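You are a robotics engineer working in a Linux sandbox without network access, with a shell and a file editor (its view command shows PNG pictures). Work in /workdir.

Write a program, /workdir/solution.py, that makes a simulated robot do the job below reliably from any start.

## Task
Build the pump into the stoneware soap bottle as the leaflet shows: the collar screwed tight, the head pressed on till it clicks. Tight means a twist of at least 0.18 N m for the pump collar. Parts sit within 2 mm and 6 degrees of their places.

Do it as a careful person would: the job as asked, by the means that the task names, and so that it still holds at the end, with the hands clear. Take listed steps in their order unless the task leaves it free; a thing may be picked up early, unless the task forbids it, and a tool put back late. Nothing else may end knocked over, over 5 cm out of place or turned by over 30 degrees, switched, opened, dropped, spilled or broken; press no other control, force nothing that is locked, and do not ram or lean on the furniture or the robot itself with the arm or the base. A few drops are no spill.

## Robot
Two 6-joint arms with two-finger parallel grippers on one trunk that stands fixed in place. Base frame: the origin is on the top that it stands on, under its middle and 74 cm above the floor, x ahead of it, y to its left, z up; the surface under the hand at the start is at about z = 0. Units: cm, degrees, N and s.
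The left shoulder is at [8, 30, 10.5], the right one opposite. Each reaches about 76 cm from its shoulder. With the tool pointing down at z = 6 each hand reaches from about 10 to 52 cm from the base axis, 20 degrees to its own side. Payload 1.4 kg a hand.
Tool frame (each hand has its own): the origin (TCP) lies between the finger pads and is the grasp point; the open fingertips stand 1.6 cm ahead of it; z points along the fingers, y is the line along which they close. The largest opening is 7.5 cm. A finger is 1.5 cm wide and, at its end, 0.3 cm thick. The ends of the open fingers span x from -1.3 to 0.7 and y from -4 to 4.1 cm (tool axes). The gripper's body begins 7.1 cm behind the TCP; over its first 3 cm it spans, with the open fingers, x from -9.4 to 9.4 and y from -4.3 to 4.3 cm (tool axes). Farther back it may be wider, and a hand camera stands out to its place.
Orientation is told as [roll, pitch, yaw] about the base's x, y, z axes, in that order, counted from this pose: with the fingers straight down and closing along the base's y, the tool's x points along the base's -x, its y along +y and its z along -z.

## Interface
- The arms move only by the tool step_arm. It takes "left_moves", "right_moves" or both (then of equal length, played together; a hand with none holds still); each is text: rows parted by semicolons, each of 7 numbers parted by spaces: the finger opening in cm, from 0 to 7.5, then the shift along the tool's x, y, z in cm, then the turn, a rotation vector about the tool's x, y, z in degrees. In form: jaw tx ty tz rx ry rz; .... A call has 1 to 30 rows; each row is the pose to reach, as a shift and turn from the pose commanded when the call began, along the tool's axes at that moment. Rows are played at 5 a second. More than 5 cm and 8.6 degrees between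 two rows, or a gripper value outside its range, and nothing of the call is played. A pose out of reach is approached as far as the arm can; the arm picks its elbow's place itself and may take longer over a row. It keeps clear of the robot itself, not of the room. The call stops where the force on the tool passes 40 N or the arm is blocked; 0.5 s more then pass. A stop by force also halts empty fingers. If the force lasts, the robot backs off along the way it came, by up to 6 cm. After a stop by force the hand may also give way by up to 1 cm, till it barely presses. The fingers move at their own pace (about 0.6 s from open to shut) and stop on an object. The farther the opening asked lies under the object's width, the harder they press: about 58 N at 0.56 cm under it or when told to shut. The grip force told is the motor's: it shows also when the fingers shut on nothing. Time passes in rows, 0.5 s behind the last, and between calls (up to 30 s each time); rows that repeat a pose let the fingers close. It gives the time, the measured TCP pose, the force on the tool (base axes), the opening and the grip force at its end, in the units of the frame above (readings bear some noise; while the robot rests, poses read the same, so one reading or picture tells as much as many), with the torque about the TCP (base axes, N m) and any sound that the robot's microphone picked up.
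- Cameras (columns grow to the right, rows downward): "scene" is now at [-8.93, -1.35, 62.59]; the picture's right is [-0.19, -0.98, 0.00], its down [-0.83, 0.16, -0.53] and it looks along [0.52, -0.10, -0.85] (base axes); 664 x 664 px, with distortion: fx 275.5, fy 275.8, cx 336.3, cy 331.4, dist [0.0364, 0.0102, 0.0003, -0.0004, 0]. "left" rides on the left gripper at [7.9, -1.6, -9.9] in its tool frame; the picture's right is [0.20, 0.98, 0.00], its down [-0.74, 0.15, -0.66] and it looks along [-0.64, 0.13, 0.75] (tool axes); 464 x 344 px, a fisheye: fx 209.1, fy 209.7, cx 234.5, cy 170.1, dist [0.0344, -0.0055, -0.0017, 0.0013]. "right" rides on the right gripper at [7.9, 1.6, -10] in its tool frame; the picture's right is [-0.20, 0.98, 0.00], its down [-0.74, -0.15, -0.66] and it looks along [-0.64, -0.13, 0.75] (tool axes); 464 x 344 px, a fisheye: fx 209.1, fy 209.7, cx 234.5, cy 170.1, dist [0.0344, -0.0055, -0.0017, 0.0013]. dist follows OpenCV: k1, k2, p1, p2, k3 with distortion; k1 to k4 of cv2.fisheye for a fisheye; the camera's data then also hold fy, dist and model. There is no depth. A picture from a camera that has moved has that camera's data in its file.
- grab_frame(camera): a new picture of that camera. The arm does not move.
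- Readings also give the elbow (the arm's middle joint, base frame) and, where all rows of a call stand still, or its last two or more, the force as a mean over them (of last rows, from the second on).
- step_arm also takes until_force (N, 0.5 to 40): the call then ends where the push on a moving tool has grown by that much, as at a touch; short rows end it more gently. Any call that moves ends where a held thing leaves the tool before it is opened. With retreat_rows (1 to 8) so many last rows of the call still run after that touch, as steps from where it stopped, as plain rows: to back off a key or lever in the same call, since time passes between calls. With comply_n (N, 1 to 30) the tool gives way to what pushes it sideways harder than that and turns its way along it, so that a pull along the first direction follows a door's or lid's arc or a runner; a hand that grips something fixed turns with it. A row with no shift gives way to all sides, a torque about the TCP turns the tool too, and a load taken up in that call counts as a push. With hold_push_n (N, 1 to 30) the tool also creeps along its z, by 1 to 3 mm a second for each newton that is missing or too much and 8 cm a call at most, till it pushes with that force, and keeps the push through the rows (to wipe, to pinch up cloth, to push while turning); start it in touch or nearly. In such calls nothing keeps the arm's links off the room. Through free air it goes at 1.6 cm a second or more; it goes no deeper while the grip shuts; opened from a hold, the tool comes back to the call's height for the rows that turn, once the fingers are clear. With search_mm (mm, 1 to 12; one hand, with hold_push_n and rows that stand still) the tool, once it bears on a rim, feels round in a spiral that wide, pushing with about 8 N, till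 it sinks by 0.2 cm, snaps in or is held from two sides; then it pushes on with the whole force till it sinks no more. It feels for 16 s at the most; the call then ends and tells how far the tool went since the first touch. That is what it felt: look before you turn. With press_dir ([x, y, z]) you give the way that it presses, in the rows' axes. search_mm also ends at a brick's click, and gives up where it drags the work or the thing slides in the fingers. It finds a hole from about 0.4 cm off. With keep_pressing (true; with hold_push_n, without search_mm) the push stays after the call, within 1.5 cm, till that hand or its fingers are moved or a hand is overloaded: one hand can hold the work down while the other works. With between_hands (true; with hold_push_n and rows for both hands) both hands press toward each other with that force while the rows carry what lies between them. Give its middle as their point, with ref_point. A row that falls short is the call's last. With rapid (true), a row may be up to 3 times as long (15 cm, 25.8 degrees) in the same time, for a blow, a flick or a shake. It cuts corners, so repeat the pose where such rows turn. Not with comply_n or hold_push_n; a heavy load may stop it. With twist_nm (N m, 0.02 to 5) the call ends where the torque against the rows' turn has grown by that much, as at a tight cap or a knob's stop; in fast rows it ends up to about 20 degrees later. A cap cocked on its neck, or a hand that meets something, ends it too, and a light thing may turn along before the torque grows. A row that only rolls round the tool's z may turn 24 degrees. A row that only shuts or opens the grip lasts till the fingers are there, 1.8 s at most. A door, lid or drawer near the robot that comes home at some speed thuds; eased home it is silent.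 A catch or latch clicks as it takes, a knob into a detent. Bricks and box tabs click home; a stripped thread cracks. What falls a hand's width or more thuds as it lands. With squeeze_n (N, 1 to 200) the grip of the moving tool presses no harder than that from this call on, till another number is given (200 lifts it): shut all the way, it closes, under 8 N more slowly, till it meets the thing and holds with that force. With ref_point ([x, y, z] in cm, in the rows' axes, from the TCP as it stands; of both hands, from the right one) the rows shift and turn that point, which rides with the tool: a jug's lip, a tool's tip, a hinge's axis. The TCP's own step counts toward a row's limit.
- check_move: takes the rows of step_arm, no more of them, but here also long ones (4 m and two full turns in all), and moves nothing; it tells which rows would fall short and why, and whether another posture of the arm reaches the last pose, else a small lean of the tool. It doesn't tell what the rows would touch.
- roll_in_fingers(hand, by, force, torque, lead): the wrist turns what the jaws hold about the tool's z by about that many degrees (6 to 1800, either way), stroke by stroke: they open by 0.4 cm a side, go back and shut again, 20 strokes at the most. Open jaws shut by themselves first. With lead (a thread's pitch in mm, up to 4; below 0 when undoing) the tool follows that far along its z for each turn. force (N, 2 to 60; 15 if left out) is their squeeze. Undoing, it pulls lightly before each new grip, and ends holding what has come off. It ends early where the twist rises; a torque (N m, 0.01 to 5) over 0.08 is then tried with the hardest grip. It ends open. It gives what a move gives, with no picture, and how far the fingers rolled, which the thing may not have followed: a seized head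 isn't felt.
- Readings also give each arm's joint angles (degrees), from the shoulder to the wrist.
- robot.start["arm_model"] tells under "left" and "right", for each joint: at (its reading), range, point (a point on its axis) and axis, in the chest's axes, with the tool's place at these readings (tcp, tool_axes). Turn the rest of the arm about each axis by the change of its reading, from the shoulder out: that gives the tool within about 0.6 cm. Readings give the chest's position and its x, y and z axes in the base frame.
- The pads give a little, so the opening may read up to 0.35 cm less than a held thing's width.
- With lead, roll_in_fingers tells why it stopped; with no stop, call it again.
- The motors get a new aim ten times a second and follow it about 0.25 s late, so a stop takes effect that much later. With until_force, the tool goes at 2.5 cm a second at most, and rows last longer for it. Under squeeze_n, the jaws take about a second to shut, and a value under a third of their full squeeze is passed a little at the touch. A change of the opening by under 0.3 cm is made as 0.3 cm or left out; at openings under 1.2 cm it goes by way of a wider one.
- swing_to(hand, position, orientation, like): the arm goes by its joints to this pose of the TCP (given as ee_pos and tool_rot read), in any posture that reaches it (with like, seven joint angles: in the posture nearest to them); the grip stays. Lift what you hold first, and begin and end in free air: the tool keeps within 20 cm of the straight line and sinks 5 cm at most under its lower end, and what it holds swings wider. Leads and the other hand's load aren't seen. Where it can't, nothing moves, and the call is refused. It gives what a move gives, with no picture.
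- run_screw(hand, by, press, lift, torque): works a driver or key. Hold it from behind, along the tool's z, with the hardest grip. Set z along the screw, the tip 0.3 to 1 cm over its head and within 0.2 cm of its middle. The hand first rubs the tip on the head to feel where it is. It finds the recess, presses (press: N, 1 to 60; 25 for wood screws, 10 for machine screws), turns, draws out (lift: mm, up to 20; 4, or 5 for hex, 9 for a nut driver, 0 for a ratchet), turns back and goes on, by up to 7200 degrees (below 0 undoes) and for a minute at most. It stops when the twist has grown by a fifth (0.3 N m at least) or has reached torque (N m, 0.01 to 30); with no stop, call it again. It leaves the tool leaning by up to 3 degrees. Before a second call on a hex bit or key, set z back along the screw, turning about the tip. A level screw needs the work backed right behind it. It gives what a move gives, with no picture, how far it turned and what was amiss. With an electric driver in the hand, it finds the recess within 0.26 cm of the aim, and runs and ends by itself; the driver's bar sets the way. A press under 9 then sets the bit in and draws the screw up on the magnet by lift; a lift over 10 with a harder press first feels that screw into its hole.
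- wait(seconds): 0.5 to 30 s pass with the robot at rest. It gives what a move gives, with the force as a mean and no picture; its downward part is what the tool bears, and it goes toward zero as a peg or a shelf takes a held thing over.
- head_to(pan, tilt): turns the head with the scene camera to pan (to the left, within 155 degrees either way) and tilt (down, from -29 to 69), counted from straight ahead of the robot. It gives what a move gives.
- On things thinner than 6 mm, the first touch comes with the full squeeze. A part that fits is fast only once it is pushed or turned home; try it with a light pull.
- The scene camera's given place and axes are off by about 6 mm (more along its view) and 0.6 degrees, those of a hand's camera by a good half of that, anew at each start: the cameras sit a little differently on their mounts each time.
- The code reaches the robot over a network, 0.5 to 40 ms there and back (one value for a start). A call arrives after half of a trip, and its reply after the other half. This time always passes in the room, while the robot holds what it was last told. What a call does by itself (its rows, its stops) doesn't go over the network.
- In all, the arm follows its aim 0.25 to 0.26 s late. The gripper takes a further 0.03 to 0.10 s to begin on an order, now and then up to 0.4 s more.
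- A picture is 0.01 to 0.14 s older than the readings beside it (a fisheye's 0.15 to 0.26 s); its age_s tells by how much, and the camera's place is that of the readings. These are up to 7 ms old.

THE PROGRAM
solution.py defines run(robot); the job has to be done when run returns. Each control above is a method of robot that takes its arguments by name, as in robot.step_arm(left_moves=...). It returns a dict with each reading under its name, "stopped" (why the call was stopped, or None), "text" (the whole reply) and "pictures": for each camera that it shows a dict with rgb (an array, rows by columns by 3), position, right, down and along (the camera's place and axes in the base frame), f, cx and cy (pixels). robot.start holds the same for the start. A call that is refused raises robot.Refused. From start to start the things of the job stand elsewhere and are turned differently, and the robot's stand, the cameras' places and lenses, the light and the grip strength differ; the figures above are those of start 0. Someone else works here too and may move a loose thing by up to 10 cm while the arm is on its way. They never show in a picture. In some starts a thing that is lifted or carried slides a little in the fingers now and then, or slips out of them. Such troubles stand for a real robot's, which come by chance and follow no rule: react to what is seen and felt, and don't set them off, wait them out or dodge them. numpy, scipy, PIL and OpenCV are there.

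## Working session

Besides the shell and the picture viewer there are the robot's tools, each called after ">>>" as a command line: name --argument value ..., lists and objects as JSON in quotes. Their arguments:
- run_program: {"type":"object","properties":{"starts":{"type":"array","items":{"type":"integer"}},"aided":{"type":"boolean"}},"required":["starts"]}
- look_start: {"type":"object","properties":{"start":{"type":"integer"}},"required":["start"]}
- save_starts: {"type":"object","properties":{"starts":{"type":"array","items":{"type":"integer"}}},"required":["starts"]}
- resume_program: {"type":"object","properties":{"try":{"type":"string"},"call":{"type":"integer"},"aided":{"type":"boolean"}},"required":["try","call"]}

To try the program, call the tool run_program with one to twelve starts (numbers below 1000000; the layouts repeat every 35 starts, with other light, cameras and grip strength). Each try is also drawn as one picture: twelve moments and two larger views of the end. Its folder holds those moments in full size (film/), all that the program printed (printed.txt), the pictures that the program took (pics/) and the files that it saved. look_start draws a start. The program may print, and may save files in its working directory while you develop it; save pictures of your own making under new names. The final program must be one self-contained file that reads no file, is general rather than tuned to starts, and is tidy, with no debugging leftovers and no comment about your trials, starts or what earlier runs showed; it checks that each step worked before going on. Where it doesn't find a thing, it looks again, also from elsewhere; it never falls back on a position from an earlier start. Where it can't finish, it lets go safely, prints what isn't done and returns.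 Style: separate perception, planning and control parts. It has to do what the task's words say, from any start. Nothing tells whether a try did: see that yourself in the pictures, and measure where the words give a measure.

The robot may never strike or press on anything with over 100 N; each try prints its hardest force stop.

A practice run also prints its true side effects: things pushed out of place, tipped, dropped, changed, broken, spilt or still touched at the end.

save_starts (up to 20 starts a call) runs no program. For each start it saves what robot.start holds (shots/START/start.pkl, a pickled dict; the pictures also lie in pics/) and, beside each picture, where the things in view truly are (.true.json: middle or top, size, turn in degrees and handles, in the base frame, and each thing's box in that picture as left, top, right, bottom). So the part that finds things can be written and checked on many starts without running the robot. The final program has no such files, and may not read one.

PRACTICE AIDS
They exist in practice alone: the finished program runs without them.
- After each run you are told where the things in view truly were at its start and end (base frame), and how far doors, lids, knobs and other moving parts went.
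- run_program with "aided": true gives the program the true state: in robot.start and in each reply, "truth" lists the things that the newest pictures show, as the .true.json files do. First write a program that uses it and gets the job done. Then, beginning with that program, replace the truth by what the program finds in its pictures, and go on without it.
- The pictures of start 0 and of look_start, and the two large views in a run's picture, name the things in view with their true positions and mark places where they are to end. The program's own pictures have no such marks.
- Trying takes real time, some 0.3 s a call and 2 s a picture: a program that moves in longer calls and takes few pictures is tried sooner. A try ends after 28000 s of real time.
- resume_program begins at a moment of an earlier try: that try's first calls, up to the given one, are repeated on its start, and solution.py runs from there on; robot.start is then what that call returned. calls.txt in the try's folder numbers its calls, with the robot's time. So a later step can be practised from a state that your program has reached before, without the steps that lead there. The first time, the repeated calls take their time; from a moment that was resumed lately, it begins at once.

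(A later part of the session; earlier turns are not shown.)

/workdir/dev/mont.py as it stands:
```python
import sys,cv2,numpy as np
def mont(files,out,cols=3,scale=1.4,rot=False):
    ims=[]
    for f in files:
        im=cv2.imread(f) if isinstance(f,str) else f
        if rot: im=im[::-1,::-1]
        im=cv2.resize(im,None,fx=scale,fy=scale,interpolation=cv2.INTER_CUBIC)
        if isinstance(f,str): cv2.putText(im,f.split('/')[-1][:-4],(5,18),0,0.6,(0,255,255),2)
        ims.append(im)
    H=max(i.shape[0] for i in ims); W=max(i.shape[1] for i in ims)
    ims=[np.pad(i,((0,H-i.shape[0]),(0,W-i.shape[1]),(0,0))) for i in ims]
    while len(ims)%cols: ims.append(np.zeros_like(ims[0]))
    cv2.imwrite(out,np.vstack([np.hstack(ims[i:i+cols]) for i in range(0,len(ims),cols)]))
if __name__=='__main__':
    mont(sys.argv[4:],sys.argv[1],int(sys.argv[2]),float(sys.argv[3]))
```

```bash
cd /workdir; cat src/50_control.py src/34_eyes.py
```

```text
# ======================================================================================
# CONTROL: moving soft arms with sticky joints to where they are wanted
# ======================================================================================


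PUSH = np.array([0, 0, -1.0, 0, 0, 0])  # a wrench of one newton downwards


class Trouble(Exception):
    """A step did not work."""


class Slipped(Trouble):
    """A held part has left an arm's fingers."""

    def __init__(self, message, arm):
        super().__init__(message)
        self.arm = arm


class BottleLost(Trouble):
    """The bottle is not where it was thought to be."""


class Lost(Trouble):
    """A part is not where it was thought to be, as some pictures show."""

    def __init__(self, message, pictures=()):
        super().__init__(message)
        self.pictures = list(pictures)


def excess(error):
    """How far a weighed error of the tool goes beyond its tolerances (1 is just within): across, upright, turned."""
    return np.array([np.linalg.norm(error[:2]), abs(error[2]), np.linalg.norm(error[3:])])


class Arm(Body):
    """One arm. It keeps count of the pose commanded, since the robot's rows are relative to it."""

    FRICTION = np.array([0.35, 0.3, 0.4, 0.6, 0.65, 0.62])  # degrees by which an unloaded joint trails
    LOAD_FRICTION = 0.14  # the share of a joint's torque that is lost as well
    JERK = np.array([0.11, 0.14, 0.16, 0.14, 0.15, 0.17])  # scatter of a small step, degrees

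    def __init__(self, link, hand, start):
        self.link, self.hand = link, hand
        self.calibration = Calibration(hand, self._joints_in(start))
        self.drag = np.zeros((2, 6))  # learnt: how much more each joint trails, forwards and backwards
        self.command, self.jaw = None, 7.5
        self.held, self.pinch, self.truing = None, None, np.eye(4)
        self.note(start)

    def _joints_in(self, reply):
        """The joint angles of a reply, refined by the TCP's place, which is told more finely."""
        side = SIDE[self.hand]
        q = (np.delete(reply[self.hand + "_joint angles"], 2) - [0, 0, 90, 0, 90, 0]) * [-side, 1, 1, 1, side, -side]
        points, axes, tool = chain(self.hand, q)
        rates = twists_about(axes, points, tool[:3, 3])[:3]
        miss = reply[self.hand + "_ee_pos"] - tool[:3, 3]
        return q + rates.T @ np.linalg.solve(rates @ rates.T + 0.05 * np.eye(3), miss)

    def note(self, reply):
        self.reading = self._joints_in(reply)
        self.gap = reply[self.hand + "_finger_gap"]
        self.force = np.array(reply[self.hand + "_contact_force"])
        self.moment = np.array(reply[self.hand + "_moment"])
        if self.command is None:
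            self.command, self.counted = self.reading, False
        self.update()

    def update(self):
        self.lag = self.command - self.reading
        self.base = self.truing @ self.calibration.base
        self.angles = self.reading + self.calibration.errors(self.reading, self.lag)
        self.standing = self.figure(self.angles)
        self.tool = self.seat = self.standing.tool

    def true_to(self, tool=None):
        """Takes the tool to be where a picture has just shown it; with None, forgets that."""
        self.truing = np.eye(4) if tool is None else tool @ inverse(self.tool) @ self.truing
        self.update()

    def figure(self, q, gap=None, loaded=True):
        load = None
        if loaded and self.held is not None:
            shell = apply(self.held.seat, self.held.kind.shell)
            load = np.pad(shell, ((0, 0), (0, 1)), constant_values=0.1)
        return Figure(self.hand, self.base, q, self.gap if gap is None else gap, load)

    def recount(self):
        """In free air: gives the arm an absolute command, so that the count is right again."""
        tool = forward(self.hand, self.reading)
        turn = Rotation.from_matrix(tool[:3, :3] @ TOOL_DOWN).as_euler("xyz", degrees=True)
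        self.command, self.counted = self.reading, True
        if self.link.call("swing_to", hand=self.hand, position=tool[:3, 3].tolist(), orientation=turn.tolist()) is None:
            self.counted = False

    def play(self, commands, **options):
        """Plays joint commands as rows; tells whether all of them were played."""
        rows = []
        for command in commands:
            last = rows[-1] if rows else self.command
            step = difference(forward(self.hand, command), forward(self.hand, last))
            count = int(max(np.linalg.norm(step[:3]) / 3.6, np.linalg.norm(step[3:]) / 7.2)) + 1
            rows += list(np.linspace(last, command, count + 1)[1:])
        for first in range(0, len(rows), 30):
            back = inverse(forward(self.hand, self.command))
            steps = [back @ forward(self.hand, row) for row in rows[first:first + 30]]
            text = ";".join(" ".join(f"{v:.4f}" for v in (self.jaw, *t[:3, 3], *rotvec(t))) for t in steps)
            before, self.command = self.command, rows[first:first + 30][-1]
            reply = self.link.call("step_arm", **{self.hand + "_moves": text}, **options)
            if reply is None:
                self.command = before
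                self.update()
                return False
            cut_short = reply["stopped"] or "out of reach" in reply["text"]
            if cut_short:
                self.command = None
                self.note(reply)
            if self.held and (self.gap < self.pinch.width - 0.7 or "left the tool" in (reply["stopped"] or "")):
                raise Slipped(f"the {self.release().kind.name} slipped out of the fingers", self)
            if cut_short:
                return False
        return True

    def hold(self, thing, pinch):
        thing.ride(self)
        self.held, self.pinch = thing, pinch

    def release(self):
        thing, self.held = self.held, None
        thing.ride(None)
        return thing

    def trail(self, angles, way):
        """By how many degrees the joints trail their command when they turn these ways (+1, 0, -1)."""
        load = np.abs(weight_torques(self.hand, angles)) * self.LOAD_FRICTION / STIFFNESS
        return way * (self.FRICTION + load + np.where(way > 0, *self.drag))

    def _learn(self, way, start):
        """After a free move: joints that followed show their friction, those that stuck a lower bound of it."""
        excess = way * (self.lag - self.trail(self.angles, way))
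        followed = way * (self.reading - start) > 0.12
        change = np.where(followed, 0.25 * np.clip(excess, -0.4, 0.4), 0.3 * np.clip(excess, 0, 0.4))
        self.drag = np.clip(self.drag + change * np.array([way > 0, way < 0]), -0.3, 0.7)

    def _command_for(self, angles, lag):
        reading = angles - self.calibration.errors(angles - self.calibration.values[12:18], lag)
        return np.clip(reading + lag, JOINT_LOW, JOINT_HIGH)

    def effort(self, angles, wrench):
        """How far the commands must lead for the tool to exert this force (N) and torque (N m)."""
        points, axes, tool = chain(self.hand, angles)
        return twists_about(axes, points, tool[:3, 3]).T @ (wrench / np.repeat([100 * RAD, 1], 3)) / STIFFNESS

    def follow(self, path, pace=2.5, hold=1, wrench=None, **options):
        """Moves through joint angles, pace cm a row, each joint led by as much as it trails."""
        commands, last, lag, start = [], self.angles, self.lag, self.reading
        for angles in path:
            count = int(sweep(angles - last) / 1.75 / pace) + 1
            for point in np.linspace(last, angles, count + 1)[1:]:
                low, high = self.trail(point, -np.ones(6)), self.trail(point, np.ones(6))
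                lag = np.clip(lag + 8 * (angles - last) / count, low, high)
                commands.append(self._command_for(point, lag + (0 if wrench is None else self.effort(point, wrench))))
            last = angles
        done = self.play(commands + commands[-1:] * hold, **options)
        if done and wrench is None:
            self._learn((np.abs(self.reading - start) > 2) * (1 * (lag == high) - (lag == low)), start)
        return done

    def press(self, wrench, rows=3):
        """Builds up a force on what the tool touches, without moving."""
        lead = self.effort(self.angles, wrench)
        return self.play([self.command + lead * min(1, (k + 1) / rows) for k in range(rows + 1)])

    def relax(self):
        """Takes the force off."""
        return self.play([self.command - self.lag * share for share in (0.35, 0.7, 1, 1)])

    def line(self, target, pace=0.8, **options):
        """Moves the tool along a straight line."""
        start, back = self.tool, inverse(self.base)
        way = difference(target, start)
        count = int(max(np.linalg.norm(way[:3]) / 0.5, np.linalg.norm(way[3:]) / 4) / max(1, pace / 0.5)) + 1
        path = [backward(self.hand, back @ moved(start, way * k / count)) for k in range(1, count + 1)]
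        return all(q is not None for q in path) and self.follow(path, pace=max(pace, 1.5), **options)

    def rates(self, point):
        """How a point of the tool moves, and the tool turns, for one degree of each joint."""
        points, axes, _ = chain(self.hand, self.angles)
        return twists_about(axes @ self.base[:3, :3].T, apply(self.base, points), point)

    def shift(self, step, run_up=0.0, free=True):
        """Turns some joints by step and lets the others rest. A stuck joint can't make a very
        small step, so it may first go back by run_up."""
        way, start = np.sign(step), self.reading
        lag = np.where(way == 0, np.clip(self.lag, -0.3 * self.FRICTION, 0.3 * self.FRICTION), self.trail(self.angles, way))
        goal = self._command_for(self.angles + step, lag)
        short = np.abs(step) < run_up
        back = goal - short * (step + way * run_up + self.trail(self.angles, way) - self.trail(self.angles, -way))
        done = self.play([back, back, goal, goal, goal][2 * np.array_equal(back, goal):])
        if done and free:
            self._learn(way * ~short, start)
        return done

    def dip(self, depth):
        """Lowers the tool by the shoulder alone: its arc is nearly upright, and adds no scatter sideways."""
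        return self.shift(np.eye(6)[1] * depth / -self.rates(self.position)[2, 1], free=depth < 0)

    def nudge(self, twist, point, gauge):
        """One small step that moves a point of the tool by twist. Every joint that breaks loose
        adds scatter, so it uses the set of joints that is expected to leave the least error."""
        rates, wanted = gauge @ self.rates(point), gauge @ twist
        scatter = self.JERK ** 2 * (rates ** 2).sum(0) + 0.02
        best = np.inf, None
        for choice in range(1, 64):
            used = choice >> np.arange(6) & 1
            part = rates * used
            step = np.linalg.solve(part.T @ part + 0.05 * np.eye(6), part.T @ wanted)
            cost = ((part @ step - wanted) ** 2).sum() + scatter @ used + 0.05 * step @ step
            if cost < best[0]:
                best = cost, step
        return self.shift(best[1], run_up=0.3)

    def gauge(self, across, upright, turn):
        """Weighs an error of the tool against these tolerances; across is taken across the shoulder's arc."""
        arc = self.rates(self.position)[:3, 1]
        return block_diag(np.vstack([np.c_[np.eye(2), -arc[:2] / arc[2]] / across, UP / upright]), np.eye(3) / turn)

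    def miss(self, target, point):
        """The twist that takes a point (in the tool's frame) to where target has it."""
        return np.r_[apply(target, point) - apply(self.tool, point), difference(target, self.tool)[3:]]

    def settle(self, target, point, gauge, tries=8):
        """Nudges the tool till it is at target as gauge counts."""
        for _ in range(tries):
            twist = self.miss(target, point)
            errors = excess(gauge @ twist)
            turn_first = np.repeat([1, 4 if errors[2] > 1 else 1], 3)[:, None]
            if errors.max() < 1 or not self.nudge(twist, apply(self.tool, point), gauge * turn_first):
                break

    def fingers(self, opening, squeeze=None, rows=2):
        self.jaw = float(np.clip(opening, 0, 7.5))
        return self.play([self.command] * rows, **({} if squeeze is None else {"squeeze_n": squeeze}))


class Link:
    """The connection to the robot; it passes each reply's readings on to the arms."""

    def __init__(self, robot):
        self.robot = robot
        self.arms = {hand: Arm(self, hand, robot.start) for hand in SIDE}
        self.heard = ""

    def call(self, name, **arguments):
        """The reply, or None if the robot refused."""
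        try:
            reply = getattr(self.robot, name)(**arguments)
        except self.robot.Refused:
            return None
        if "left_ee_pos" in reply:
            self.heard += reply["text"]
            for arm in self.arms.values():
                arm.note(reply)
        return reply


class Eyes:
    """Takes pictures and pins each of them to the board, whose place defines the world."""

    def __init__(self, link):
        self.link, self.arms = link, link.arms
        self.room = None
        self.scene = None

    def find_board(self, picture):
        """The largest blue patch on the table, as a board with its long side facing the robot."""
        x, y = np.meshgrid(np.arange(5, 65, 0.25), np.arange(-45, 45, 0.25), indexing="ij")
        colours = picture.sample(picture.project(np.stack([x, y, np.full_like(x, BOARD_TOP)], -1)))
        blue = (blueness(colours) > 0.04) & (colours.max(-1) > 50)
        blue = cv2.morphologyEx(blue.astype(np.uint8), cv2.MORPH_OPEN, np.ones((9, 9)))
        count, labels, stats, _ = cv2.connectedComponentsWithStats(blue)
        if count < 2:
            return None
        patch = labels == 1 + stats[1:, cv2.CC_STAT_AREA].argmax()
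        middle, size, turn = cv2.minAreaRect(np.column_stack([x[patch], y[patch]]).astype(np.float32))
        turn = wrap(2 * (turn + 90 * (size[0] > size[1]))) / 2
        board = Thing(BOARD, pose([*middle, 0], rot_z(turn)), spread([2, 2, 0], [0, 0, 5]))
        fit([board], [picture], (10, 6, 4, 2, 2))
        board.cov = spread(0, 0)
        return board if board.support > 0.3 else None

    def look(self, camera):
        return self.develop(camera, self.link.call("grab_frame", camera=camera)["pictures"][camera])

    def develop(self, camera, data):
        picture = Picture(data)
        picture.camera = camera
        picture.bottles = [copy.copy(thing) for thing in self.room.things.values() if thing.kind is BOTTLE]
        arm = self.arms.get(camera)
        if arm:
            arm.true_to(None)
            picture.pose, picture.cov = arm.calibration.camera(arm.reading, arm.lag)
        elif self.scene is not None and np.allclose(self.scene[0], picture.pose, atol=0.05):
            picture.pose, picture.cov = self.scene[1], self.scene[2] + spread(0.02, 0.02)
        given, cov = picture.pose, picture.cov
        picture.screens = [each.standing for each in self.arms.values()]
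        doubt = 3.6 * np.sqrt(4 * np.trace(cov[:3, :3]) + np.trace(cov[3:, 3:]))
        reaches = (30, 20, 10, 5, 3, 2) if doubt > 2.5 and arm else (10, 5, 3, 2) if doubt > 1.2 else (5, 2)
        board = self.room.board
        fit([board], [picture], reaches, self.room.obstacles())
        if board.support * board.points < 20:
            picture.pose, picture.cov = given, cov
        elif arm:
            arm.calibration.learn_board(arm.reading, arm.lag, picture, given, cov)
            arm.update()
        else:
            self.scene = Picture(data).pose, picture.pose, picture.cov
        if arm:
            arm.true_to(picture.pose @ inverse(arm.calibration.mount))
        picture.screens = [each.standing for each in self.arms.values()]
        return picture

    def learn_fingers(self, picture):
        """Corrects the camera's seat on the hand by where the empty fingers show."""
        arm = self.arms[picture.camera]
        fingers = Thing(finger_pair(arm.gap), np.eye(4), spread(0.02, 0.2))
        view = copy.copy(picture)
        expected, cov = arm.calibration.mount, spread(0.25, 0.25)
        view.pose, view.cov, view.screens = expected, cov, []
        fit([fingers], [view], (8, 5, 3, 2))
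        if fingers.support > 0.4:
            arm.calibration.learn_fingers(view, expected, cov)
            arm.update()

    def measure(self, things, pictures, reaches=(6, 3, 2, 2)):
        """Fits things to pictures, and takes over what that shows of where the hands are."""
        fit(things, pictures, reaches, self.room.obstacles(things))
        self._true_hands(pictures)
        note("measured", things, pictures)

    def _true_hands(self, pictures):
        for picture in pictures:
            if picture.camera in self.arms:
                arm = self.arms[picture.camera]
                arm.true_to(picture.pose @ inverse(arm.calibration.mount))

    def measure_built(self, part, pictures, sink, tilt, across=0.05):
        """Measures how a part sits in the bottle; tells whether it was seen there."""
        shown = self.assembly()
        part.cov = spread([across, across, sink], [tilt, tilt, 5 * (part.kind is HEAD)])
        self.measure(shown, pictures, (10, 4, 2, 2))
        if part.support > 0.3:
            part.home = part.seat
        return part.support > 0.3

    def assembly(self, doubt=0.12):
        """The bottle and the built parts that show, set up for a fit."""
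        things, built = self.room.things, self.room.built
        bottle = things["bottle"]
        if not self.room.steadied:
            bottle.pose = pose([*bottle.position[:2], self.room.floor(bottle.position)])
        bottle.cov = spread([doubt, doubt, 0.01], np.array([0.1, 0.1, 0]) * (5 if self.room.steadied else 1))
        shown = [bottle]
        for name in built[1:]:
            part = things[name]
            if part.kind not in (BALL, SPRING) and (part.kind not in (GASKET, BARREL) or "collar" not in built):
                part.seat, part.cov = part.home, part.play
                shown.append(part)
        return shown

    def sight(self, arm, pictures, unsure=False):
        """Measures a held part against the fingers and the bottle. A part that has slid in the
        fingers is found by a second, wider fit."""
        held, grip = arm.held, arm.pinch.point
        own = next(picture for picture in pictures if picture.camera == arm.hand)
        for picture in pictures:
            picture.screens = [self.arms[OTHER[arm.hand]].standing]
        bodies = [*pictures, *[self.room.things[name] for name in self.room.built], held]
        before = [(body.seat, body.cov) for body in bodies]
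        fingers = Thing(finger_pair(arm.gap), arm.tool)
        fingers.ride(own)
        mount, best = fingers.seat, None
        for shift, turn, reaches in (([0.25, 0.03, 0.25], [1.5, 5, 1], (20, 5, 2, 2)),
                                     ([0.04, 0.03, 0.04], [0.7, 1, 0.5], (10, 3, 2, 2)))[::1 if unsure else -1]:
            for body, (seat, cov) in zip(bodies, before):
                body.seat, body.cov = seat, cov
            fingers.seat, fingers.cov = mount, spread(0.03, 0.1)
            held.carrier, held.seat = fingers, shifted(held.seat, [0, -apply(held.seat, grip)[1], 0])
            lever = np.hstack([np.eye(6, 3), twists_about(np.eye(3), apply(held.pose, [grip]), held.position)])
            lever = lever @ np.kron(np.eye(2), fingers.pose[:3, :3])
            held.cov = lever @ spread(shift, turn) @ lever.T
            things = [*self.assembly(), fingers] + [held] * (held.kind is not BALL)
            fit(things, sorted(pictures, key=lambda picture: picture is own), reaches, self.room.obstacles(things))
            support = things[-1].support
            if best is None or support > best[0] + 0.08:
                best = support, fingers.pose, [(body.seat, body.cov) for body in bodies], things[0].support
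            if support > 0.6:
                break
        for body, (seat, cov) in zip(bodies, best[2]):
            body.seat, body.cov = seat, cov
        held.carrier, held.support, things[0].support = arm, best[0], best[3]
        self._true_hands(pictures)
        arm.true_to(best[1])
        note("measured", [thing for thing in things if thing is not fingers], pictures)
```

```bash
cd /workdir; cat dev/harness.py dev/core.py; ls runs | tail -14
```

```text
import pickle, time, traceback, os, io
np.set_printoptions(precision=2, suppress=True, linewidth=220)
NAMES = {'bottle': 'stoneware bottle', 'gasket': 'neck gasket', 'barrel': 'pump barrel', 'ball': 'valve ball', 'spring': 'pump spring',
         'piston': 'pump piston', 'collar': 'pump collar', 'head': 'pump head'}
KINDS = {k.name: k for k in (BOTTLE, GASKET, BARREL, BALL, SPRING, PISTON, COLLAR, HEAD)}
class Dev:
    truth = {}; shots = []; calls = 0; tag = None; t0 = time.time(); time = 0; worker = job = None; pictures = []; trace = []; fits = []; reply = None
_log = open('log.txt', 'w')
def log(*a): print('[%d %.0fs]' % (Dev.calls, Dev.time), *a, file=_log, flush=True)
_call = Link.call
def call(self, name, **kw):
    r = _call(self, name, **kw)
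    if r is None: log('REFUSED', name, {k: v for k, v in kw.items() if 'moves' not in k}); return r
    Dev.calls += 1; Dev.time = r.get('time_s', Dev.time); Dev.reply = r
    for t in r.get('truth', []): Dev.truth[t['name']] = dict(t, call=Dev.calls)
    odd = [l for l in r['text'].split('\n') if l and not l.startswith(('time_s', 'left', 'right', 'chest', 'head pan')) or 'reach' in l]
    if name != 'grab_frame':
        if r['stopped'] or odd: log('NOTE', name, r['stopped'], odd)
        Dev.trace.append((Dev.calls, name, {h: (a.command, a.reading, a.force, a.moment, a.gap) for h, a in self.arms.items()}))
    return r
Link.call = call
_develop = Eyes.develop
def develop(self, camera, data):
    p = _develop(self, camera, data)
    p.index = len(Dev.shots); Dev.pictures = Dev.pictures[-30:] + [p]
    Dev.shots.append(dict(camera=camera, data={k: v for k, v in data.items() if k != 'rgb'}, png=cv2.imencode('.png', data['rgb'][..., ::-1])[1], pose=p.pose, cov=p.cov, tag=Dev.tag, call=Dev.calls,
        arms={h: dict(base=a.base, angles=a.angles, gap=a.gap, reading=a.reading, lag=a.lag, mount=a.calibration.mount, held=a.held and a.held.kind.name, grasp=a.held and a.held.seat) for h, a in self.arms.items()},
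        truth=dict(Dev.truth), board=self.room.board.pose, things={n: t.pose for n, t in self.room.things.items()}, built=list(self.room.built), support=self.room.board.support * self.room.board.points))
    return p
Eyes.develop = develop
def dump():
    pickle.dump(Dev.shots, open('shots.pkl', 'wb')); pickle.dump(dict(trace=Dev.trace, fits=Dev.fits), open('trace.pkl', 'wb'))
    log('real %.0f s cpu %.0f s, %d calls, %d pictures' % (time.time() - Dev.t0, time.process_time(), Dev.calls, len(Dev.shots)))
def to_world(room):
    B = Dev.truth['blue work board']
    return room.board.pose @ inverse(pose([*B['centre'][:2], 0], rot_z(B['yaw'] + 90)))
def true_centre(room, name): return apply(to_world(room), Dev.truth[NAMES[name]]['centre'])
def rel(name):
    """true centre of a part relative to the bottle's foot"""
    if NAMES[name] not in Dev.truth: return ''
    T, B = Dev.truth[NAMES[name]], Dev.truth[NAMES['bottle']]
    return 'TRUE %s origin %s tilt %s yaw %s (call %d) bottle %s tilt %s yaw %s' % (name, np.array(T['centre']) - B['centre'] + [0, 0, 5.2 - KINDS[name].middle[2]], T['tilt'], T['yaw'], T.get('call', 0), B['centre'], B['tilt'], B['yaw'])
def err(t):
    W = Dev.worker
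    if NAMES.get(t.kind.name) not in Dev.truth or 'blue work board' not in Dev.truth: return ''
    T = Dev.truth[NAMES[t.kind.name]]
    return 'err %s%s' % (apply(t.pose, t.kind.middle) - true_centre(Dev.job.room, t.kind.name), ' T%.0f' % T['tilt'] if T['tilt'] > 1 else '')
def note(what, *a):
    if what == 'measured':
        things, pictures = a
        Dev.fits.append(dict(things=[(t.kind.name, t.pose, t.cov) for t in things], pictures=[(p.index, p.pose) for p in pictures]))
        log('  measured #%d pics' % (len(Dev.fits) - 1), [p.index for p in pictures], *['| %s %.2f/%d t%.1f %s' % (t.kind.name, t.support, t.points, angle_between(t.axis, UP), err(t)) for t in things])
    elif what in ('before grip', 'gripped', 'lifted'):
        step, arm, tool = a
        log(what, step.name, 'pad off', apply(arm.tool, PAD) - apply(tool, PAD), 'gap', arm.gap, 'q', arm.angles.round(0), 'lag', arm.lag)
    elif what == 'gate':
        step, arm, goal, off = a
        log(what, step.name, 'off', off, 'turn', difference(arm.tool, goal)[3:], 'gap', arm.gap, rel(step.name))
    elif what in ('dipped', 'stroke'):
        step, arm, *rest = a
        log(what, step.name, np.array(rest), 'lag', arm.lag, rel(step.name))
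    elif what == 'way':
        step, way = a
        log('WAY', step.name, 'cost %.1f' % way.cost, way.hand, 'spare' if way.pinch is step.spare else step.pinches.index(way.pinch), 'lean %.0f' % angle_between(way.hold[:3, 2], -UP), 'open', way.opening, 'cpu %.0f' % time.process_time())
    elif what == 'found':
        name, m = a
        log('found', name, *(['NONE'] if m.pose is None else ['fit %.2f at' % m.fit, m.pose[:3, 3], 't%.0f' % angle_between(m.pose[:3, 2], UP), err(Thing(KINDS[name], m.pose))]))
    elif what == 'rival':
        name, m, t = a
        log('  rival', name, 'score %.2f fit %.2f t%.0f -> t%.0f support %.2f' % (m.score, m.fit, angle_between(m.pose[:3, 2], UP), angle_between(t.axis, UP), t.support))
    elif what == 'seat':
        log('SEAT', a[0].name, np.array(a[1:]), rel(a[0].name))
    elif what == 'inside':
        log('inside', a[0].name, 'pic', len(Dev.shots) - 1, np.array(a[1:]), rel(a[0].name))
    elif what == 'tighten':
        turn, twist, other, arm, holder, start = a
        log('  tighten turn %.1f twist %.3f holder %.3f' % (turn, twist, other), 'read %.1f' % -difference(arm.tool, start)[5], 'F', arm.force, holder.force, 'M', arm.moment, holder.moment)
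    elif what == 'tightening':
        log('TIGHTENING', a[0], a[1][:3, 3], a[1][:3, 2])
    else: log(what, *[round(x, 2) if isinstance(x, float) else x for x in a])
_print = print
def print(*a, **k):
    _print(*a, **k)
    if 'file' not in k: log('SAYS', *a)
_build = Job.build
def build(self, step):
    Dev.tag = step.name; Dev.worker = self.worker; checkpoint(step.name); _build(self, step)
Job.build = build
_screw = Screwer.screw
def screw(self, step):
    Dev.tag = 'screw'; checkpoint('screw'); _screw(self, step)
Screwer.screw = screw
_tighten = Screwer.tighten
def tighten(self, step):
    Dev.tag = 'tighten'; checkpoint('tighten'); return _tighten(self, step)
Screwer.tighten = tighten
_survey = Job.survey
def survey(self, arm):
    tag, Dev.tag = Dev.tag, 'survey'; r = _survey(self, arm); Dev.tag = tag; return r
Job.survey = survey
def run(robot):
    try:
        if robot.start.get('time_s', 0) > 1:
            job = restore(robot, RESUME)
            try:
                for step in STEPS:
                    if step.name in job.to_do: job.build(step)
            except Trouble as trouble: print(trouble)
            job.clear_away(); print('to do', job.to_do)
        else:
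            for t in robot.start.get('truth', []): Dev.truth[t['name']] = dict(t, call=0)
            Dev.job = Job(robot); Dev.job.run()
    except Exception:
        log(traceback.format_exc()); _print(traceback.format_exc()[-700:])
    finally:
        for n in KINDS: log('END', rel(n))
        dump()
SHARED = STEPS + [p for s in STEPS for p in (*s.pinches, s.spare)] + [BODY_PINCH]
class _P(pickle.Pickler):
    def persistent_id(s, o):
        if o is Dev.job.link.robot: return 'robot'
        if isinstance(o, (Step, Pinch)) and o in SHARED: return 'shared:%d' % SHARED.index(o)
        if isinstance(o, Backdrop): return 'none'
        if isinstance(o, Kind) and o.name in KINDS: return 'kind:' + o.name
        if isinstance(o, type) or callable(o) and hasattr(o, '__code__'):
            if globals().get(o.__name__) is o: return 'global:' + o.__name__
def checkpoint(name):
    f = io.BytesIO(); _P(f).dump((Dev.job, Dev.truth, Dev.calls, Dev.time)); open('state_%d.pkl' % Dev.calls, 'wb').write(f.getvalue()); log('CHECKPOINT', name, Dev.calls)
def restore(robot, path):
    class U(pickle.Unpickler):
        def persistent_load(s, i): return robot if i == 'robot' else None if i == 'none' else SHARED[int(i[7:])] if i.startswith('shared:') else KINDS[i[5:]] if i.startswith('kind:') else globals()[i[7:]]
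    Dev.job, Dev.truth, Dev.calls, Dev.time = U(open(path, 'rb')).load(); Dev.worker = Dev.job.worker; Dev.job.finder.latest = {}
    log('restored', Dev.time, robot.start.get('time_s'))
    return Dev.job
import glob,pickle,sys,time,os
for f in sorted(glob.glob('/workdir/src/*.py')): exec(compile(open(f).read(),f,'exec'))
np.set_printoptions(precision=2,suppress=True,linewidth=200)
sys.path.insert(0,'/workdir/dev')
from mont import mont
from scipy.spatial.transform import Rotation as _Rot
def old_frames(path):
    L=pickle.load(open(path,'rb'));out=[];T={}
    for n,kw,d in L:
        for t in d.get('truth',[]): T[t['name']]=t
        if n=='grab_frame':
            h=kw['camera'];p=Picture(d['pictures'][h]);p.hand=h;p.truth=dict(T);p.tag=d.get('tag');s=d['state']
            p.qs={a:backward(a,pose(s[a+'_ee_pos'],_Rot.from_euler('xyz',s[a+'_tool_rot'],degrees=True).as_matrix()@TOOL_DOWN)) for a in SIDE}
            p.lags={a:backward(a,pose(*d['cmd'][a]))-p.qs[a] for a in SIDE};p.gaps={a:s[a+'_finger_gap'] for a in SIDE}
            out.append(p)
    return out
def true_board(T):
    B=T['blue work board'];return Thing(BOARD,pose([*B['centre'][:2],0],rot_z(B['yaw']+90)),spread(0,0))
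def dots(im,uv,s,col=(0,255,0),r=10):
    for u in uv:
        if np.abs(u).max()<5000: cv2.circle(im,tuple(np.round(((u+.5)*s-.5)*16).astype(int)),r,col,-1,cv2.LINE_AA,4)
def big(p,s,gamma=1.): return cv2.resize((255*(p.rgb[...,::-1]/255)**gamma).astype(np.uint8),None,fx=s,fy=s,interpolation=cv2.INTER_CUBIC)
def rect(p,tgt,half,px=400,up=(0,0,1.),plane=None,gamma=1.):
    d=unit(np.array(tgt)-p.eye)
    if plane is None: r=unit(np.cross(d,up));u=np.cross(r,d)
    else: r,u=map(np.array,plane)
    s=(np.arange(px)+.5)/px*2-1
    uv=p.project(tgt+half*(s[None,:,None]*r-s[:,None,None]*u)).astype(np.float32)
    im=cv2.remap((255*(p.rgb[...,::-1]/255)**gamma).astype(np.uint8),uv[...,0],uv[...,1],cv2.INTER_CUBIC)
    n=np.cross(r,u)
    def to(X):
        v=X-p.eye;Y=p.eye+v*(((tgt-p.eye)@n)/(v@n))[:,None]-tgt
        return (np.stack([Y@r,-Y@u],1)/half+1)/2*px-.5
    return im,to
NAMES = {'bottle': 'stoneware bottle', 'gasket': 'neck gasket', 'barrel': 'pump barrel', 'ball': 'valve ball', 'spring': 'pump spring',
         'piston': 'pump piston', 'collar': 'pump collar', 'head': 'pump head'}
KINDS = {k.name: k for k in (BOTTLE, GASKET, BARREL, BALL, SPRING, PISTON, COLLAR, HEAD)}
def rundir(r):
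    return r if '/' in str(r) else sorted(glob.glob('/workdir/runs/%s'%r) or glob.glob('/workdir/runs/%s*'%r))[-1]
def shots(run,want=None):
    out=[]
    for i,s in enumerate(pickle.load(open(rundir(run)+'/shots.pkl','rb'))):
        if want and not want(i,s): continue
        d=dict(s['data'],rgb=cv2.imdecode(s['png'],1)[...,::-1]);p=Picture(d);p.raw=d;p.given=p.pose;p.pose,p.cov=s['pose'],s['cov'];p.s=s;p.camera=s['camera'];p.tag=s['tag'];p.index=i
        p.screens=[Figure(h,a['base'],a['angles'],a['gap']) for h,a in s['arms'].items()]
        if p.camera!='scene': p.tool=p.pose@inverse(s['arms'][p.camera]['mount'])
        p.board=Thing(BOARD,s['board'],spread(0,0));p.truth=s['truth'];out.append(p)
    return out
def to_world(p):
    B=p.truth['blue work board'];return p.board.pose@inverse(pose([*B['centre'][:2],0],rot_z(B['yaw']+90)))
def true_centre(p,name): return apply(to_world(p),p.truth[NAMES[name]]['centre'])
def edges_drawn(p,things,s=2,reach=2,gamma=.9):
    im=big(p,s,gamma)
    for t in things:
        X,N=t.outline(p,[o for o in things if o is not t and o.kind.opaque]);off,cl=find_edges(p,t.kind,X,N,reach);uv=p.project(X);ok=(abs(off)<.9)&(cl>.3)
        dots(im,uv[ok],s,(0,255,0),16);dots(im,uv[~ok&(cl>.3)],s,(0,0,255),16);dots(im,uv[cl<=.3],s,(0,255,255),12)
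    return im
def label(im,t): cv2.putText(im,str(t),(4,16),0,.55,(0,0,0),4);return cv2.putText(im,str(t),(4,16),0,.55,(0,255,255),1)
class FakeLink:
    def __init__(s,p):
        d={}
        for h in SIDE:
            q=p.s['arms'][h]['reading'];t=forward(h,q);k=SIDE[h]
            d.update({h+'_joint angles':np.array([-k*q[0],q[1],0,q[2]+90,q[3],k*q[4]+90,-k*q[5]]),h+'_ee_pos':t[:3,3],h+'_tool_rot':_Rot.from_matrix(t[:3,:3]@TOOL_DOWN).as_euler('xyz',degrees=True),h+'_finger_gap':7.5,h+'_contact_force':[0]*3,h+'_moment':[0]*3})
        s.arms={h:Arm(s,h,d) for h in SIDE}
def replay(P,verbose=False):
    L=FakeLink(P[0]);E=Eyes(L);E.room=Room(P[0].board);out=[];err={h:[] for h in SIDE}
    if 'bottle' in P[0].s['things']: E.room.things['bottle']=Thing(BOTTLE,P[0].s['things']['bottle'])
    for p in P:
        for h,a in L.arms.items():
            d=p.s['arms'][h];a.reading=d['reading'];a.command=d['reading']+d['lag'];a.gap=d['gap'];a.update()
        if p.camera!='scene': a=L.arms[p.camera];e,cov=a.calibration.camera(a.reading,a.lag)
        q=E.develop(p.camera,p.raw);q.s=p.s;q.tag=p.tag;q.index=p.index;q.board=p.board;q.truth=p.truth;q.raw=p.raw;out.append(q)
        if p.camera!='scene':
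            if p.tag in('start','rest'):E.learn_fingers(q)
            d=difference(q.pose,e);err[p.camera].append(d)
            if verbose: print(p.index,p.camera,p.tag,d,np.sqrt(np.diag(cov)),E.room.board.points,'%.2f'%E.room.board.support)
    return out,L,err
def fitview(run,ks,half=3.2,px=380,at=None):
    F=pickle.load(open(rundir(run)+'/trace.pkl','rb'))['fits'];out=[]
    for k in ks:
        f=F[k];P={p.index:p for p in shots(run,lambda i,s:i in [j for j,_ in f['pictures']])}
        T=[Thing(KINDS[n],t,c) for n,t,c in f['things']]
        for j,at_ in f['pictures']:
            p=P[j];p.pose=at_;b=[t for t in T if t.kind is BOTTLE]
            c=apply(b[0].pose,[0,0,float(os.environ.get("Z",11.2))]) if b else apply(T[0].pose,T[0].kind.middle)
            im,to=rect(p,c,half,px,gamma=.8)
            for t,col in zip(T,[(0,0,255),(0,255,0),(255,0,255),(255,255,0)]):
                X,N=t.outline(p,[o for o in T if o is not t and o.kind.opaque])
                if len(X):dots(im,to(X),1,col,12)
            out.append(label(im,'#%d %s %.0fcm'%(k,p.camera,np.linalg.norm(p.eye-c))))
    return out

def find_edges(p,kind,X,N,reach):
    class T:
        def outline(s,a,b): return X,N
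        def carriers(s): return []
    t=T();t.kind=kind
    return Edges(t,p,reach).nearest(0,reach)
def edge_rates(picture, points, normals, origin):
    scale = picture.focal[0] / np.linalg.norm(points - picture.eye, axis=1, keepdims=True)
    return np.hstack([normals, np.cross(points - origin, normals) * RAD]) * scale

GASKET_SEAT,BALL_SEAT=map(np.array,PEG_SEATS.values())
018_start8
019_start8
020_start20
020_start8
021_start0
021_start12
021_start15
021_start19
021_start2
021_start21
021_start22
021_start3
021_start33
021_start7
```

```bash
cd /workdir; for r in 0 2 3 12 15 7 19 21 22 33; do echo "== $r"; grep "SAYS\|real \|NOTE" runs/021_start$r/log.txt | cut -c1-170 | uniq -f2 | head -24; done
```

```text
== 0
[50 87s] SAYS the fingers did not get hold of the gasket
[491 704s] NOTE step_arm stopped in row 7 (right hand): the held thing left the tool; the commanded pose is now the measured one ['stopped in row 7 (right hand): the held
[491 704s] SAYS the collar slipped out of the fingers
[788 1223s] SAYS the head is not where it was seen
[913 1402s] NOTE step_arm None ['heard: snap']
[925 1423s] SAYS The pump is built.
[925 1423s] real 2584 s cpu 185 s, 925 calls, 322 pictures
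== 2
[522 900s] NOTE step_arm stopped in row 12 (right hand): the held thing left the tool; the commanded pose is now the measured one ['heard: thud', 'stopped in row 12 (righ
[522 900s] SAYS the head slipped out of the fingers
[550 950s] NOTE step_arm stopped in row 7 (right hand): the held thing left the tool; the commanded pose is now the measured one ['stopped in row 7 (right hand): the held
[550 950s] SAYS the head slipped out of the fingers
[770 1224s] NOTE step_arm None ['heard: snap']
[783 1247s] SAYS The pump is built.
[783 1247s] real 2126 s cpu 148 s, 783 calls, 283 pictures
== 3
[300 487s] SAYS the collar does not sit in its place
[617 998s] NOTE step_arm None ['heard: snap']
[629 1020s] SAYS The pump is built.
[629 1020s] real 1821 s cpu 140 s, 629 calls, 245 pictures
== 12
[575 910s] NOTE step_arm None ['heard: snap']
[588 934s] SAYS The pump is built.
[588 934s] real 1695 s cpu 122 s, 588 calls, 225 pictures
== 15
[537 920s] NOTE step_arm None ['heard: snap']
[549 937s] SAYS The pump is built.
[549 937s] real 1565 s cpu 119 s, 549 calls, 211 pictures
== 7
[823 1210s] SAYS the collar does not get tight
[2709 3586s] NOTE step_arm stopped in row 1 (right hand): the held thing left the tool; the commanded pose is now the measured one ['stopped in row 1 (right hand): the he
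[2717 3596s] SAYS the collar is not to be seen on the bottle
[2725 3608s] SAYS the bottle has been moved
[2725 3608s] SAYS the collar could not be fitted
[2733 3628s] SAYS Not done: collar, head
[2733 3628s] real 11306 s cpu 206 s, 2733 calls, 377 pictures
== 19
[71 135s] SAYS the fingers did not get hold of the gasket
[230 450s] SAYS the gasket could not be fitted
[235 461s] SAYS Not done: gasket, barrel, ball, spring, piston, collar, head
[235 461s] real 595 s cpu 70 s, 235 calls, 85 pictures
== 21
[585 902s] NOTE step_arm stopped in row 4 (right hand): the arm was blocked; the commanded pose is now the measured one ['stops so far: 1', 'stopped in row 4 (right hand)
[586 904s] NOTE step_arm None ['stops so far: 1']
[588 907s] NOTE step_arm None ['heard: thud', 'stops so far: 1']
[589 908s] NOTE step_arm None ['stops so far: 1']
[593 908s] SAYS the head is not to be seen in its place
[594 911s] NOTE step_arm None ['stops so far: 1']
[599 918s] NOTE swing_to None ['stops so far: 1']
[600 924s] NOTE step_arm None ['stops so far: 1']
[625 966s] NOTE step_arm None ["left hand out of reach, approached as far as the arm can: row 1 (row 1: the arm can't take that pose from this posture; short by 0.0 cm an
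[625 966s] SAYS the fingers did not get hold of the head
[626 968s] NOTE step_arm None ['stops so far: 1']
[631 973s] NOTE swing_to None ['stops so far: 1']
[632 979s] NOTE step_arm None ['stops so far: 1']
[640 993s] SAYS no hand can get at the head
[641 997s] NOTE step_arm None ['stops so far: 1']
[651 1015s] SAYS no hand can get at the head
[652 1019s] NOTE step_arm None ['stops so far: 1']
[663 1042s] SAYS no hand can get at the head
[664 1046s] NOTE step_arm None ['stops so far: 1']
[674 1066s] SAYS no hand can get at the head
[675 1070s] NOTE step_arm None ['stops so far: 1']
[685 1090s] SAYS no hand can get at the head
[686 1094s] NOTE step_arm None ['stops so far: 1']
[697 1115s] SAYS no hand can get at the head
== 22
[171 290s] SAYS the bottle has been moved
[175 296s] NOTE step_arm None ['right hand out of reach, approached as far as the arm can: row 4 (row 4: the arm would meet the other arm; short by 1.1 cm and 0.0 degrees
[196 336s] SAYS the bottle is not where it was
[274 488s] NOTE step_arm stopped in row 6 (right hand): the held thing left the tool; the commanded pose is now the measured one ['heard: thud', 'stopped in row 6 (right 
[274 488s] SAYS the spring slipped out of the fingers
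[307 546s] SAYS the fingers did not get hold of the spring
[307 546s] SAYS the spring could not be fitted
[315 562s] SAYS Not done: spring, piston, collar, head
[315 562s] real 832 s cpu 92 s, 315 calls, 148 pictures
== 33
[123 207s] SAYS the ball is not where it was seen
[201 344s] SAYS the ball could not be fitted
[205 352s] SAYS Not done: ball, spring, piston, collar, head
[205 352s] real 486 s cpu 70 s, 205 calls, 111 pictures
```

```bash
cd /workdir; cat src/40_planning.py src/42_survey.py; cat tmp/v1.py tmp/c1.py
```

```text
# ======================================================================================
# PLANNING 1: what is in the way, routes round it, and places to look from
# ======================================================================================


class Room:
    """All that is known to stand on the table."""

    FLOOR_ALLOWANCE = 0.3  # the fingers may come this much nearer to what things rest on

    def __init__(self, board):
        self.board = board
        self.fixtures = [Thing(kind, board.pose @ pose([*at, BOARD_TOP]), spread(0, 0)) for kind, at in FIXTURES]
        self.things = {}
        self.built, self.steadied = ["bottle"], None
        self.leaflet = board.pose @ pose([17.5, 0, 0], rot_y(20))

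    def expect_on_peg(self, kind):
        self.things[kind.name] = Thing(kind, pose(apply(self.board.pose, PEG_SEATS[kind])))

    def obstacles(self, skip=()):
        return [thing for thing in (*self.fixtures, *self.things.values()) if thing not in skip]

    def floor(self, points):
        """Height of the board or the table under these points."""
        return BOARD_TOP * (np.abs(apply(inverse(self.board.pose), points)[..., :2]) < BOARD_HALF).all(-1)

    def clearance(self, spheres, skip=()):
        centres, radii = spheres[:, :3], spheres[:, 3]
        gaps = np.minimum(centres[:, 2], self.board.distance(centres)) + self.FLOOR_ALLOWANCE
        gaps = np.minimum(gaps, -apply(inverse(self.leaflet), centres)[:, 0])
        gaps = np.minimum(gaps, np.hypot(centres[:, 0], centres[:, 1]) - 5.5)
        gaps = np.minimum(gaps, np.maximum(47 - np.abs(centres[:, 1]), centres[:, 2] - 28))
        foot = np.hypot(centres[:, 0] - 6, np.abs(centres[:, 1]) - 30)
        gaps = np.minimum(gaps, np.maximum(foot - 7.5, centres[:, 2] - 15))
        least = (gaps - radii).min()
        for thing in self.obstacles(skip):
            middle = apply(thing.pose, thing.kind.middle)
            near = np.linalg.norm(centres - middle, axis=1) - radii - thing.kind.radius < min(least, 4)
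            if near.any():
                least = min(least, (thing.distance(centres[near]) - radii[near]).min())
        return min(least, 4)


def spheres_apart(a, b):
    return (cdist(a[:, :3], b[:, :3]) - a[:, 3:] - b[:, 3]).min()


class Planner:
    """Finds postures and routes. Joint angles here are true ones, not readings."""

    def __init__(self, room, arms):
        self.room, self.arms = room, arms
        self.random = np.random.default_rng(0)

    def margin(self, hand, q):
        """Degrees to the nearest end of a joint's range."""
        return -99.0 if q is None else joint_margin(q - self.arms[hand].calibration.values[12:18])

    def joints(self, hand, tool, margin=2.0):
        q = backward(hand, inverse(self.arms[hand].base) @ tool)
        return q if self.margin(hand, q) >= margin else None

    def clearance(self, hand, q, gap=None, skip=(), others=None, loaded=True):
        """The least distance of an arm from anything; others are figures in place of the other arm."""
        arm = self.arms[hand]
        figure = arm.figure(q, gap, loaded)
        least = min(self.room.clearance(figure.spheres, (arm.held, *skip)),
                    spheres_apart(figure.spheres[:-len(figure.links)], figure.upper_arm[:-1]))
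        for other in [self.arms[OTHER[hand]].standing] if others is None else others:
            if least > 0:
                least = min(least, spheres_apart(figure.spheres, np.vstack([other.spheres, other.upper_arm])) - 0.8)
        return least

    def crowding(self, hand, q):
        """A cost for coming near anything with more than the fingertips."""
        arm = self.arms[hand]
        spheres = Figure(hand, arm.base, q, 3).spheres
        return max(0, 1.8 - self.room.clearance(spheres[spheres[:, 3] > 0.7], [arm.held]))

    def route(self, hand, goal, need=2.0):
        """Joint angles to pass on the way to goal, or None. Near its ends a route may be as tight as they are."""
        start = self.arms[hand].angles

        def lowest(q):
            spheres = self.arms[hand].figure(q).spheres
            return (spheres[:, 2] - spheres[:, 3]).min()

        ends = np.array([start, goal])
        tight = np.array([min(self.clearance(hand, end), need) - 0.25 for end in ends])
        low = np.array([lowest(end) - 0.5 for end in ends])

        def roomy(q):
            away = sweep(q - ends)
            return (lowest(q) >= min(3.2 * need, *(low + 0.12 * away))
                    and self.clearance(hand, q) >= min(need, *(tight + 0.06 * away)))

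        def open_way(a, b):
            shares = np.linspace(0, 1, int(sweep(b - a) / 2.0) + 3)[1:-1]
            return all(roomy(a + share * (b - a)) for share in self.random.permutation(shares))

        if open_way(start, goal):
            return [goal]
        trees = [[start]], [[goal]]
        for attempt in range(400):
            share = np.clip(self.random.uniform(-0.3, 1.3), 0, 1)
            scatter = self.random.uniform(0.2, 1) * min(28, 7 + attempt / 5)
            via = start + (goal - start) * share + scatter * (self.random.normal(size=6) - [0, 0.8, 0.8, 0, 0, 0])
            if self.margin(hand, via) < 3 or not roomy(via):
                continue
            ways = []
            for tree in trees:
                near = [tree[0], *sorted(tree[1:], key=lambda way: np.abs(way[-1] - via).sum())[:2]]
                way = next((way + [via] for way in near if open_way(way[-1], via)), None)
                if way:
                    tree.append(way)
                    ways.append(way)
            if len(ways) == 2:
                return ways[0][1:] + ways[1][-2::-1]
        return None

    def _posture_looking(self, hand, eye, target):
        """A random posture with the camera at eye and the target in the free part of its picture."""
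        mount = self.arms[hand].calibration.mount
        ray = mount[:3, :3] @ rot_y(self.random.uniform(-28, 28)) @ rot_x(self.random.uniform(8, 28)) @ UP
        sight = unit(target - eye)
        turn = rot(sight * self.random.uniform(-180, 180)) @ rot_between(ray, sight)
        return self.joints(hand, pose(eye - turn @ mount[:3, 3], turn), 4)

    def lookouts(self, hand, target, distances, elevations, need=1.5, count=25, tries=1500, avoid=None):
        """Up to count postures, each with its camera's place, that look at a target. They keep
        clear of the other arm: as it stands, or else in all the figures given."""
        found = []
        for _ in range(tries):
            way = rot_z(self.random.uniform(-180, 180)) @ rot_y(-self.random.uniform(*elevations))
            eye = target + way[:, 0] * self.random.uniform(*distances)
            q = self._posture_looking(hand, eye, target)
            if q is not None and q[2] > -48 and self.clearance(hand, q, others=avoid) >= need:
                found.append((q, eye))
                if len(found) == count:
                    break
        return found

    def view(self, hand, q, points, screens=()):
        """Which points the camera of a hand in this posture would show."""
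        figure = self.arms[hand].figure(q)
        camera = figure.tool @ self.arms[hand].calibration.mount
        rays = unit(apply(inverse(camera), points))
        seen = (np.abs(rays[:, 1]) < 0.66) & (rays[:, 2] > 0.55)
        for screen in (figure, *screens):
            seen &= ~screen.hides(camera[:3, 3], points)
        return seen

    def post(self, hand, mouth, tall, figures):
        """A posture from which a hand watches, from the side, how the other one (in these figures)
        brings a part that tall to the mouth; or None."""
        worker = self.arms[OTHER[hand]]
        ring = mouth + np.array([rot_z(turn)[:, 0] * 0.9 + UP * z for turn in range(0, 360, 45)
                                 for z in (-0.5, 0, 0.6, 0.6 * tall)])
        own = unit(((figures[-1].tool @ worker.calibration.mount)[:3, 3] - mouth) * [1, 1, 0])

        def worth(spot):
            q, eye = spot
            sight = unit(eye - mouth)
            return ((0.2 + abs(np.cross(own, sight)[2])) * (1 - sight[2] ** 2) / max(11, np.linalg.norm(eye - mouth))
                    * self.view(hand, q, ring, figures[-1:]).mean() ** 3 / (1 + sweep(q - self.arms[hand].angles) / 400))

        spots = self.lookouts(hand, mouth + UP * tall / 4, (9 + tall / 2, 15 + tall / 2), (10, 45), 2.2, 30, 2500, figures)
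        spots += self.lookouts(hand, mouth + UP * tall / 4, (15, 26), (10, 60), 2.2, 31 - len(spots), 1500, figures)
        return max(spots, key=worth)[0] if spots else None

    def rest(self, hand):
        return self.joints(hand, pose([27, 31 * SIDE[hand], 19], tool_axes(-12 * SIDE[hand], 22)), -10)


def survey_postures(planner, hand, count):
    """Postures from which a hand's camera shows its side of the table from several directions."""
    room, arm = planner.room, planner.arms[hand]
    grid = np.stack(np.meshgrid(np.arange(-22, 18, 3.0), SIDE[hand] * np.arange(-8, 29, 3.0), [1.5]), -1)
    spots = apply(room.board.pose, grid.reshape(-1, 3))
    options = []
    for _ in range(10):
        for spot in planner.random.permutation(spots)[:14]:
            for q, eye in planner.lookouts(hand, spot, (19, 28), (45, 85), need=3.5, count=1, tries=25):
                figure = arm.figure(q, 1.0)
                if figure.tool[2, 3] < 9:
                    continue
                rays = (spots - eye) @ (figure.tool @ arm.calibration.mount)[:3, :3]
                seen = (np.abs(unit(rays)[:, 1]) < 0.66) & (unit(rays)[:, 2] > 0.55) & ~figure.hides(eye, spots)
                for thing in room.obstacles():
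                    seen &= ~thing.hides(eye, spots + UP)
                options.append((q, seen * np.minimum(1, (eye[2] * 24 / (rays ** 2).sum(1))), unit(eye - spots)))
        if len(options) > 70:
            break
    chosen, covered = [], np.zeros(len(spots))

    def gain(option):
        novelty = np.min([np.ones(len(spots))] + [np.maximum(np.linalg.norm(option[2] - old[2], axis=1) / 0.5,
                                                             old[1] == 0) for old in chosen], axis=0)
        return option[1] * novelty

    while options and len(chosen) < count:
        best = options.pop(int(np.argmax([gain(option) @ np.exp(-covered) for option in options])))
        covered += gain(best)
        chosen.append(best)
    order = [arm.angles]
    while chosen:
        order.append(chosen.pop(int(np.argmin([np.abs(option[0] - order[-1]).max() for option in chosen])))[0])
    return order[1:]
import sys; sys.path.insert(0,'/workdir/dev')
from core import *
ims=fitview(sys.argv[1],[int(k) for k in sys.argv[3:]],half=float(sys.argv[2]),px=420)
cv2.imwrite('tmp/o.png',mont(ims,4) if 0 else np.vstack([np.hstack((ims+[ims[0]*0]*3)[i:i+4] if len(ims)>2 else ims) for i in range(0,len(ims),4)]))
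import sys; sys.path.insert(0,'/workdir/dev')
from core import *
name=sys.argv[1];ims=[]
for r in sys.argv[2:]:
    A=shots(r,lambda i,s:(i<45 and not r.startswith('02')) or s['tag']==name and not s['arms']['left']['held'] and not s['arms']['right']['held'] and name not in s['built'])
    A=[p for p in A if p.camera!='scene' and NAMES[name] in p.truth]
    C=sorted([p for p in A if p.sees(true_centre(p,name)+np.array([[0,0,0],[1.5,0,0],[-1.5,0,0],[0,1.5,0],[0,-1.5,0]])).all()],key=lambda p:np.linalg.norm(p.eye-true_centre(p,name)))[:2]
    for p in C:
        c=true_centre(p,name);im,_=rect(p,c,3.2,260);ims.append(label(im,'%s %d %.0fcm t%d'%(r[4:],p.index,np.linalg.norm(p.eye-c),p.truth[NAMES[name]]['tilt'])))
ims+=[ims[0]*0]*(-len(ims)%6)
cv2.imwrite('tmp/o.png',np.vstack([np.hstack(ims[i:i+6]) for i in range(0,len(ims),6)]))
```

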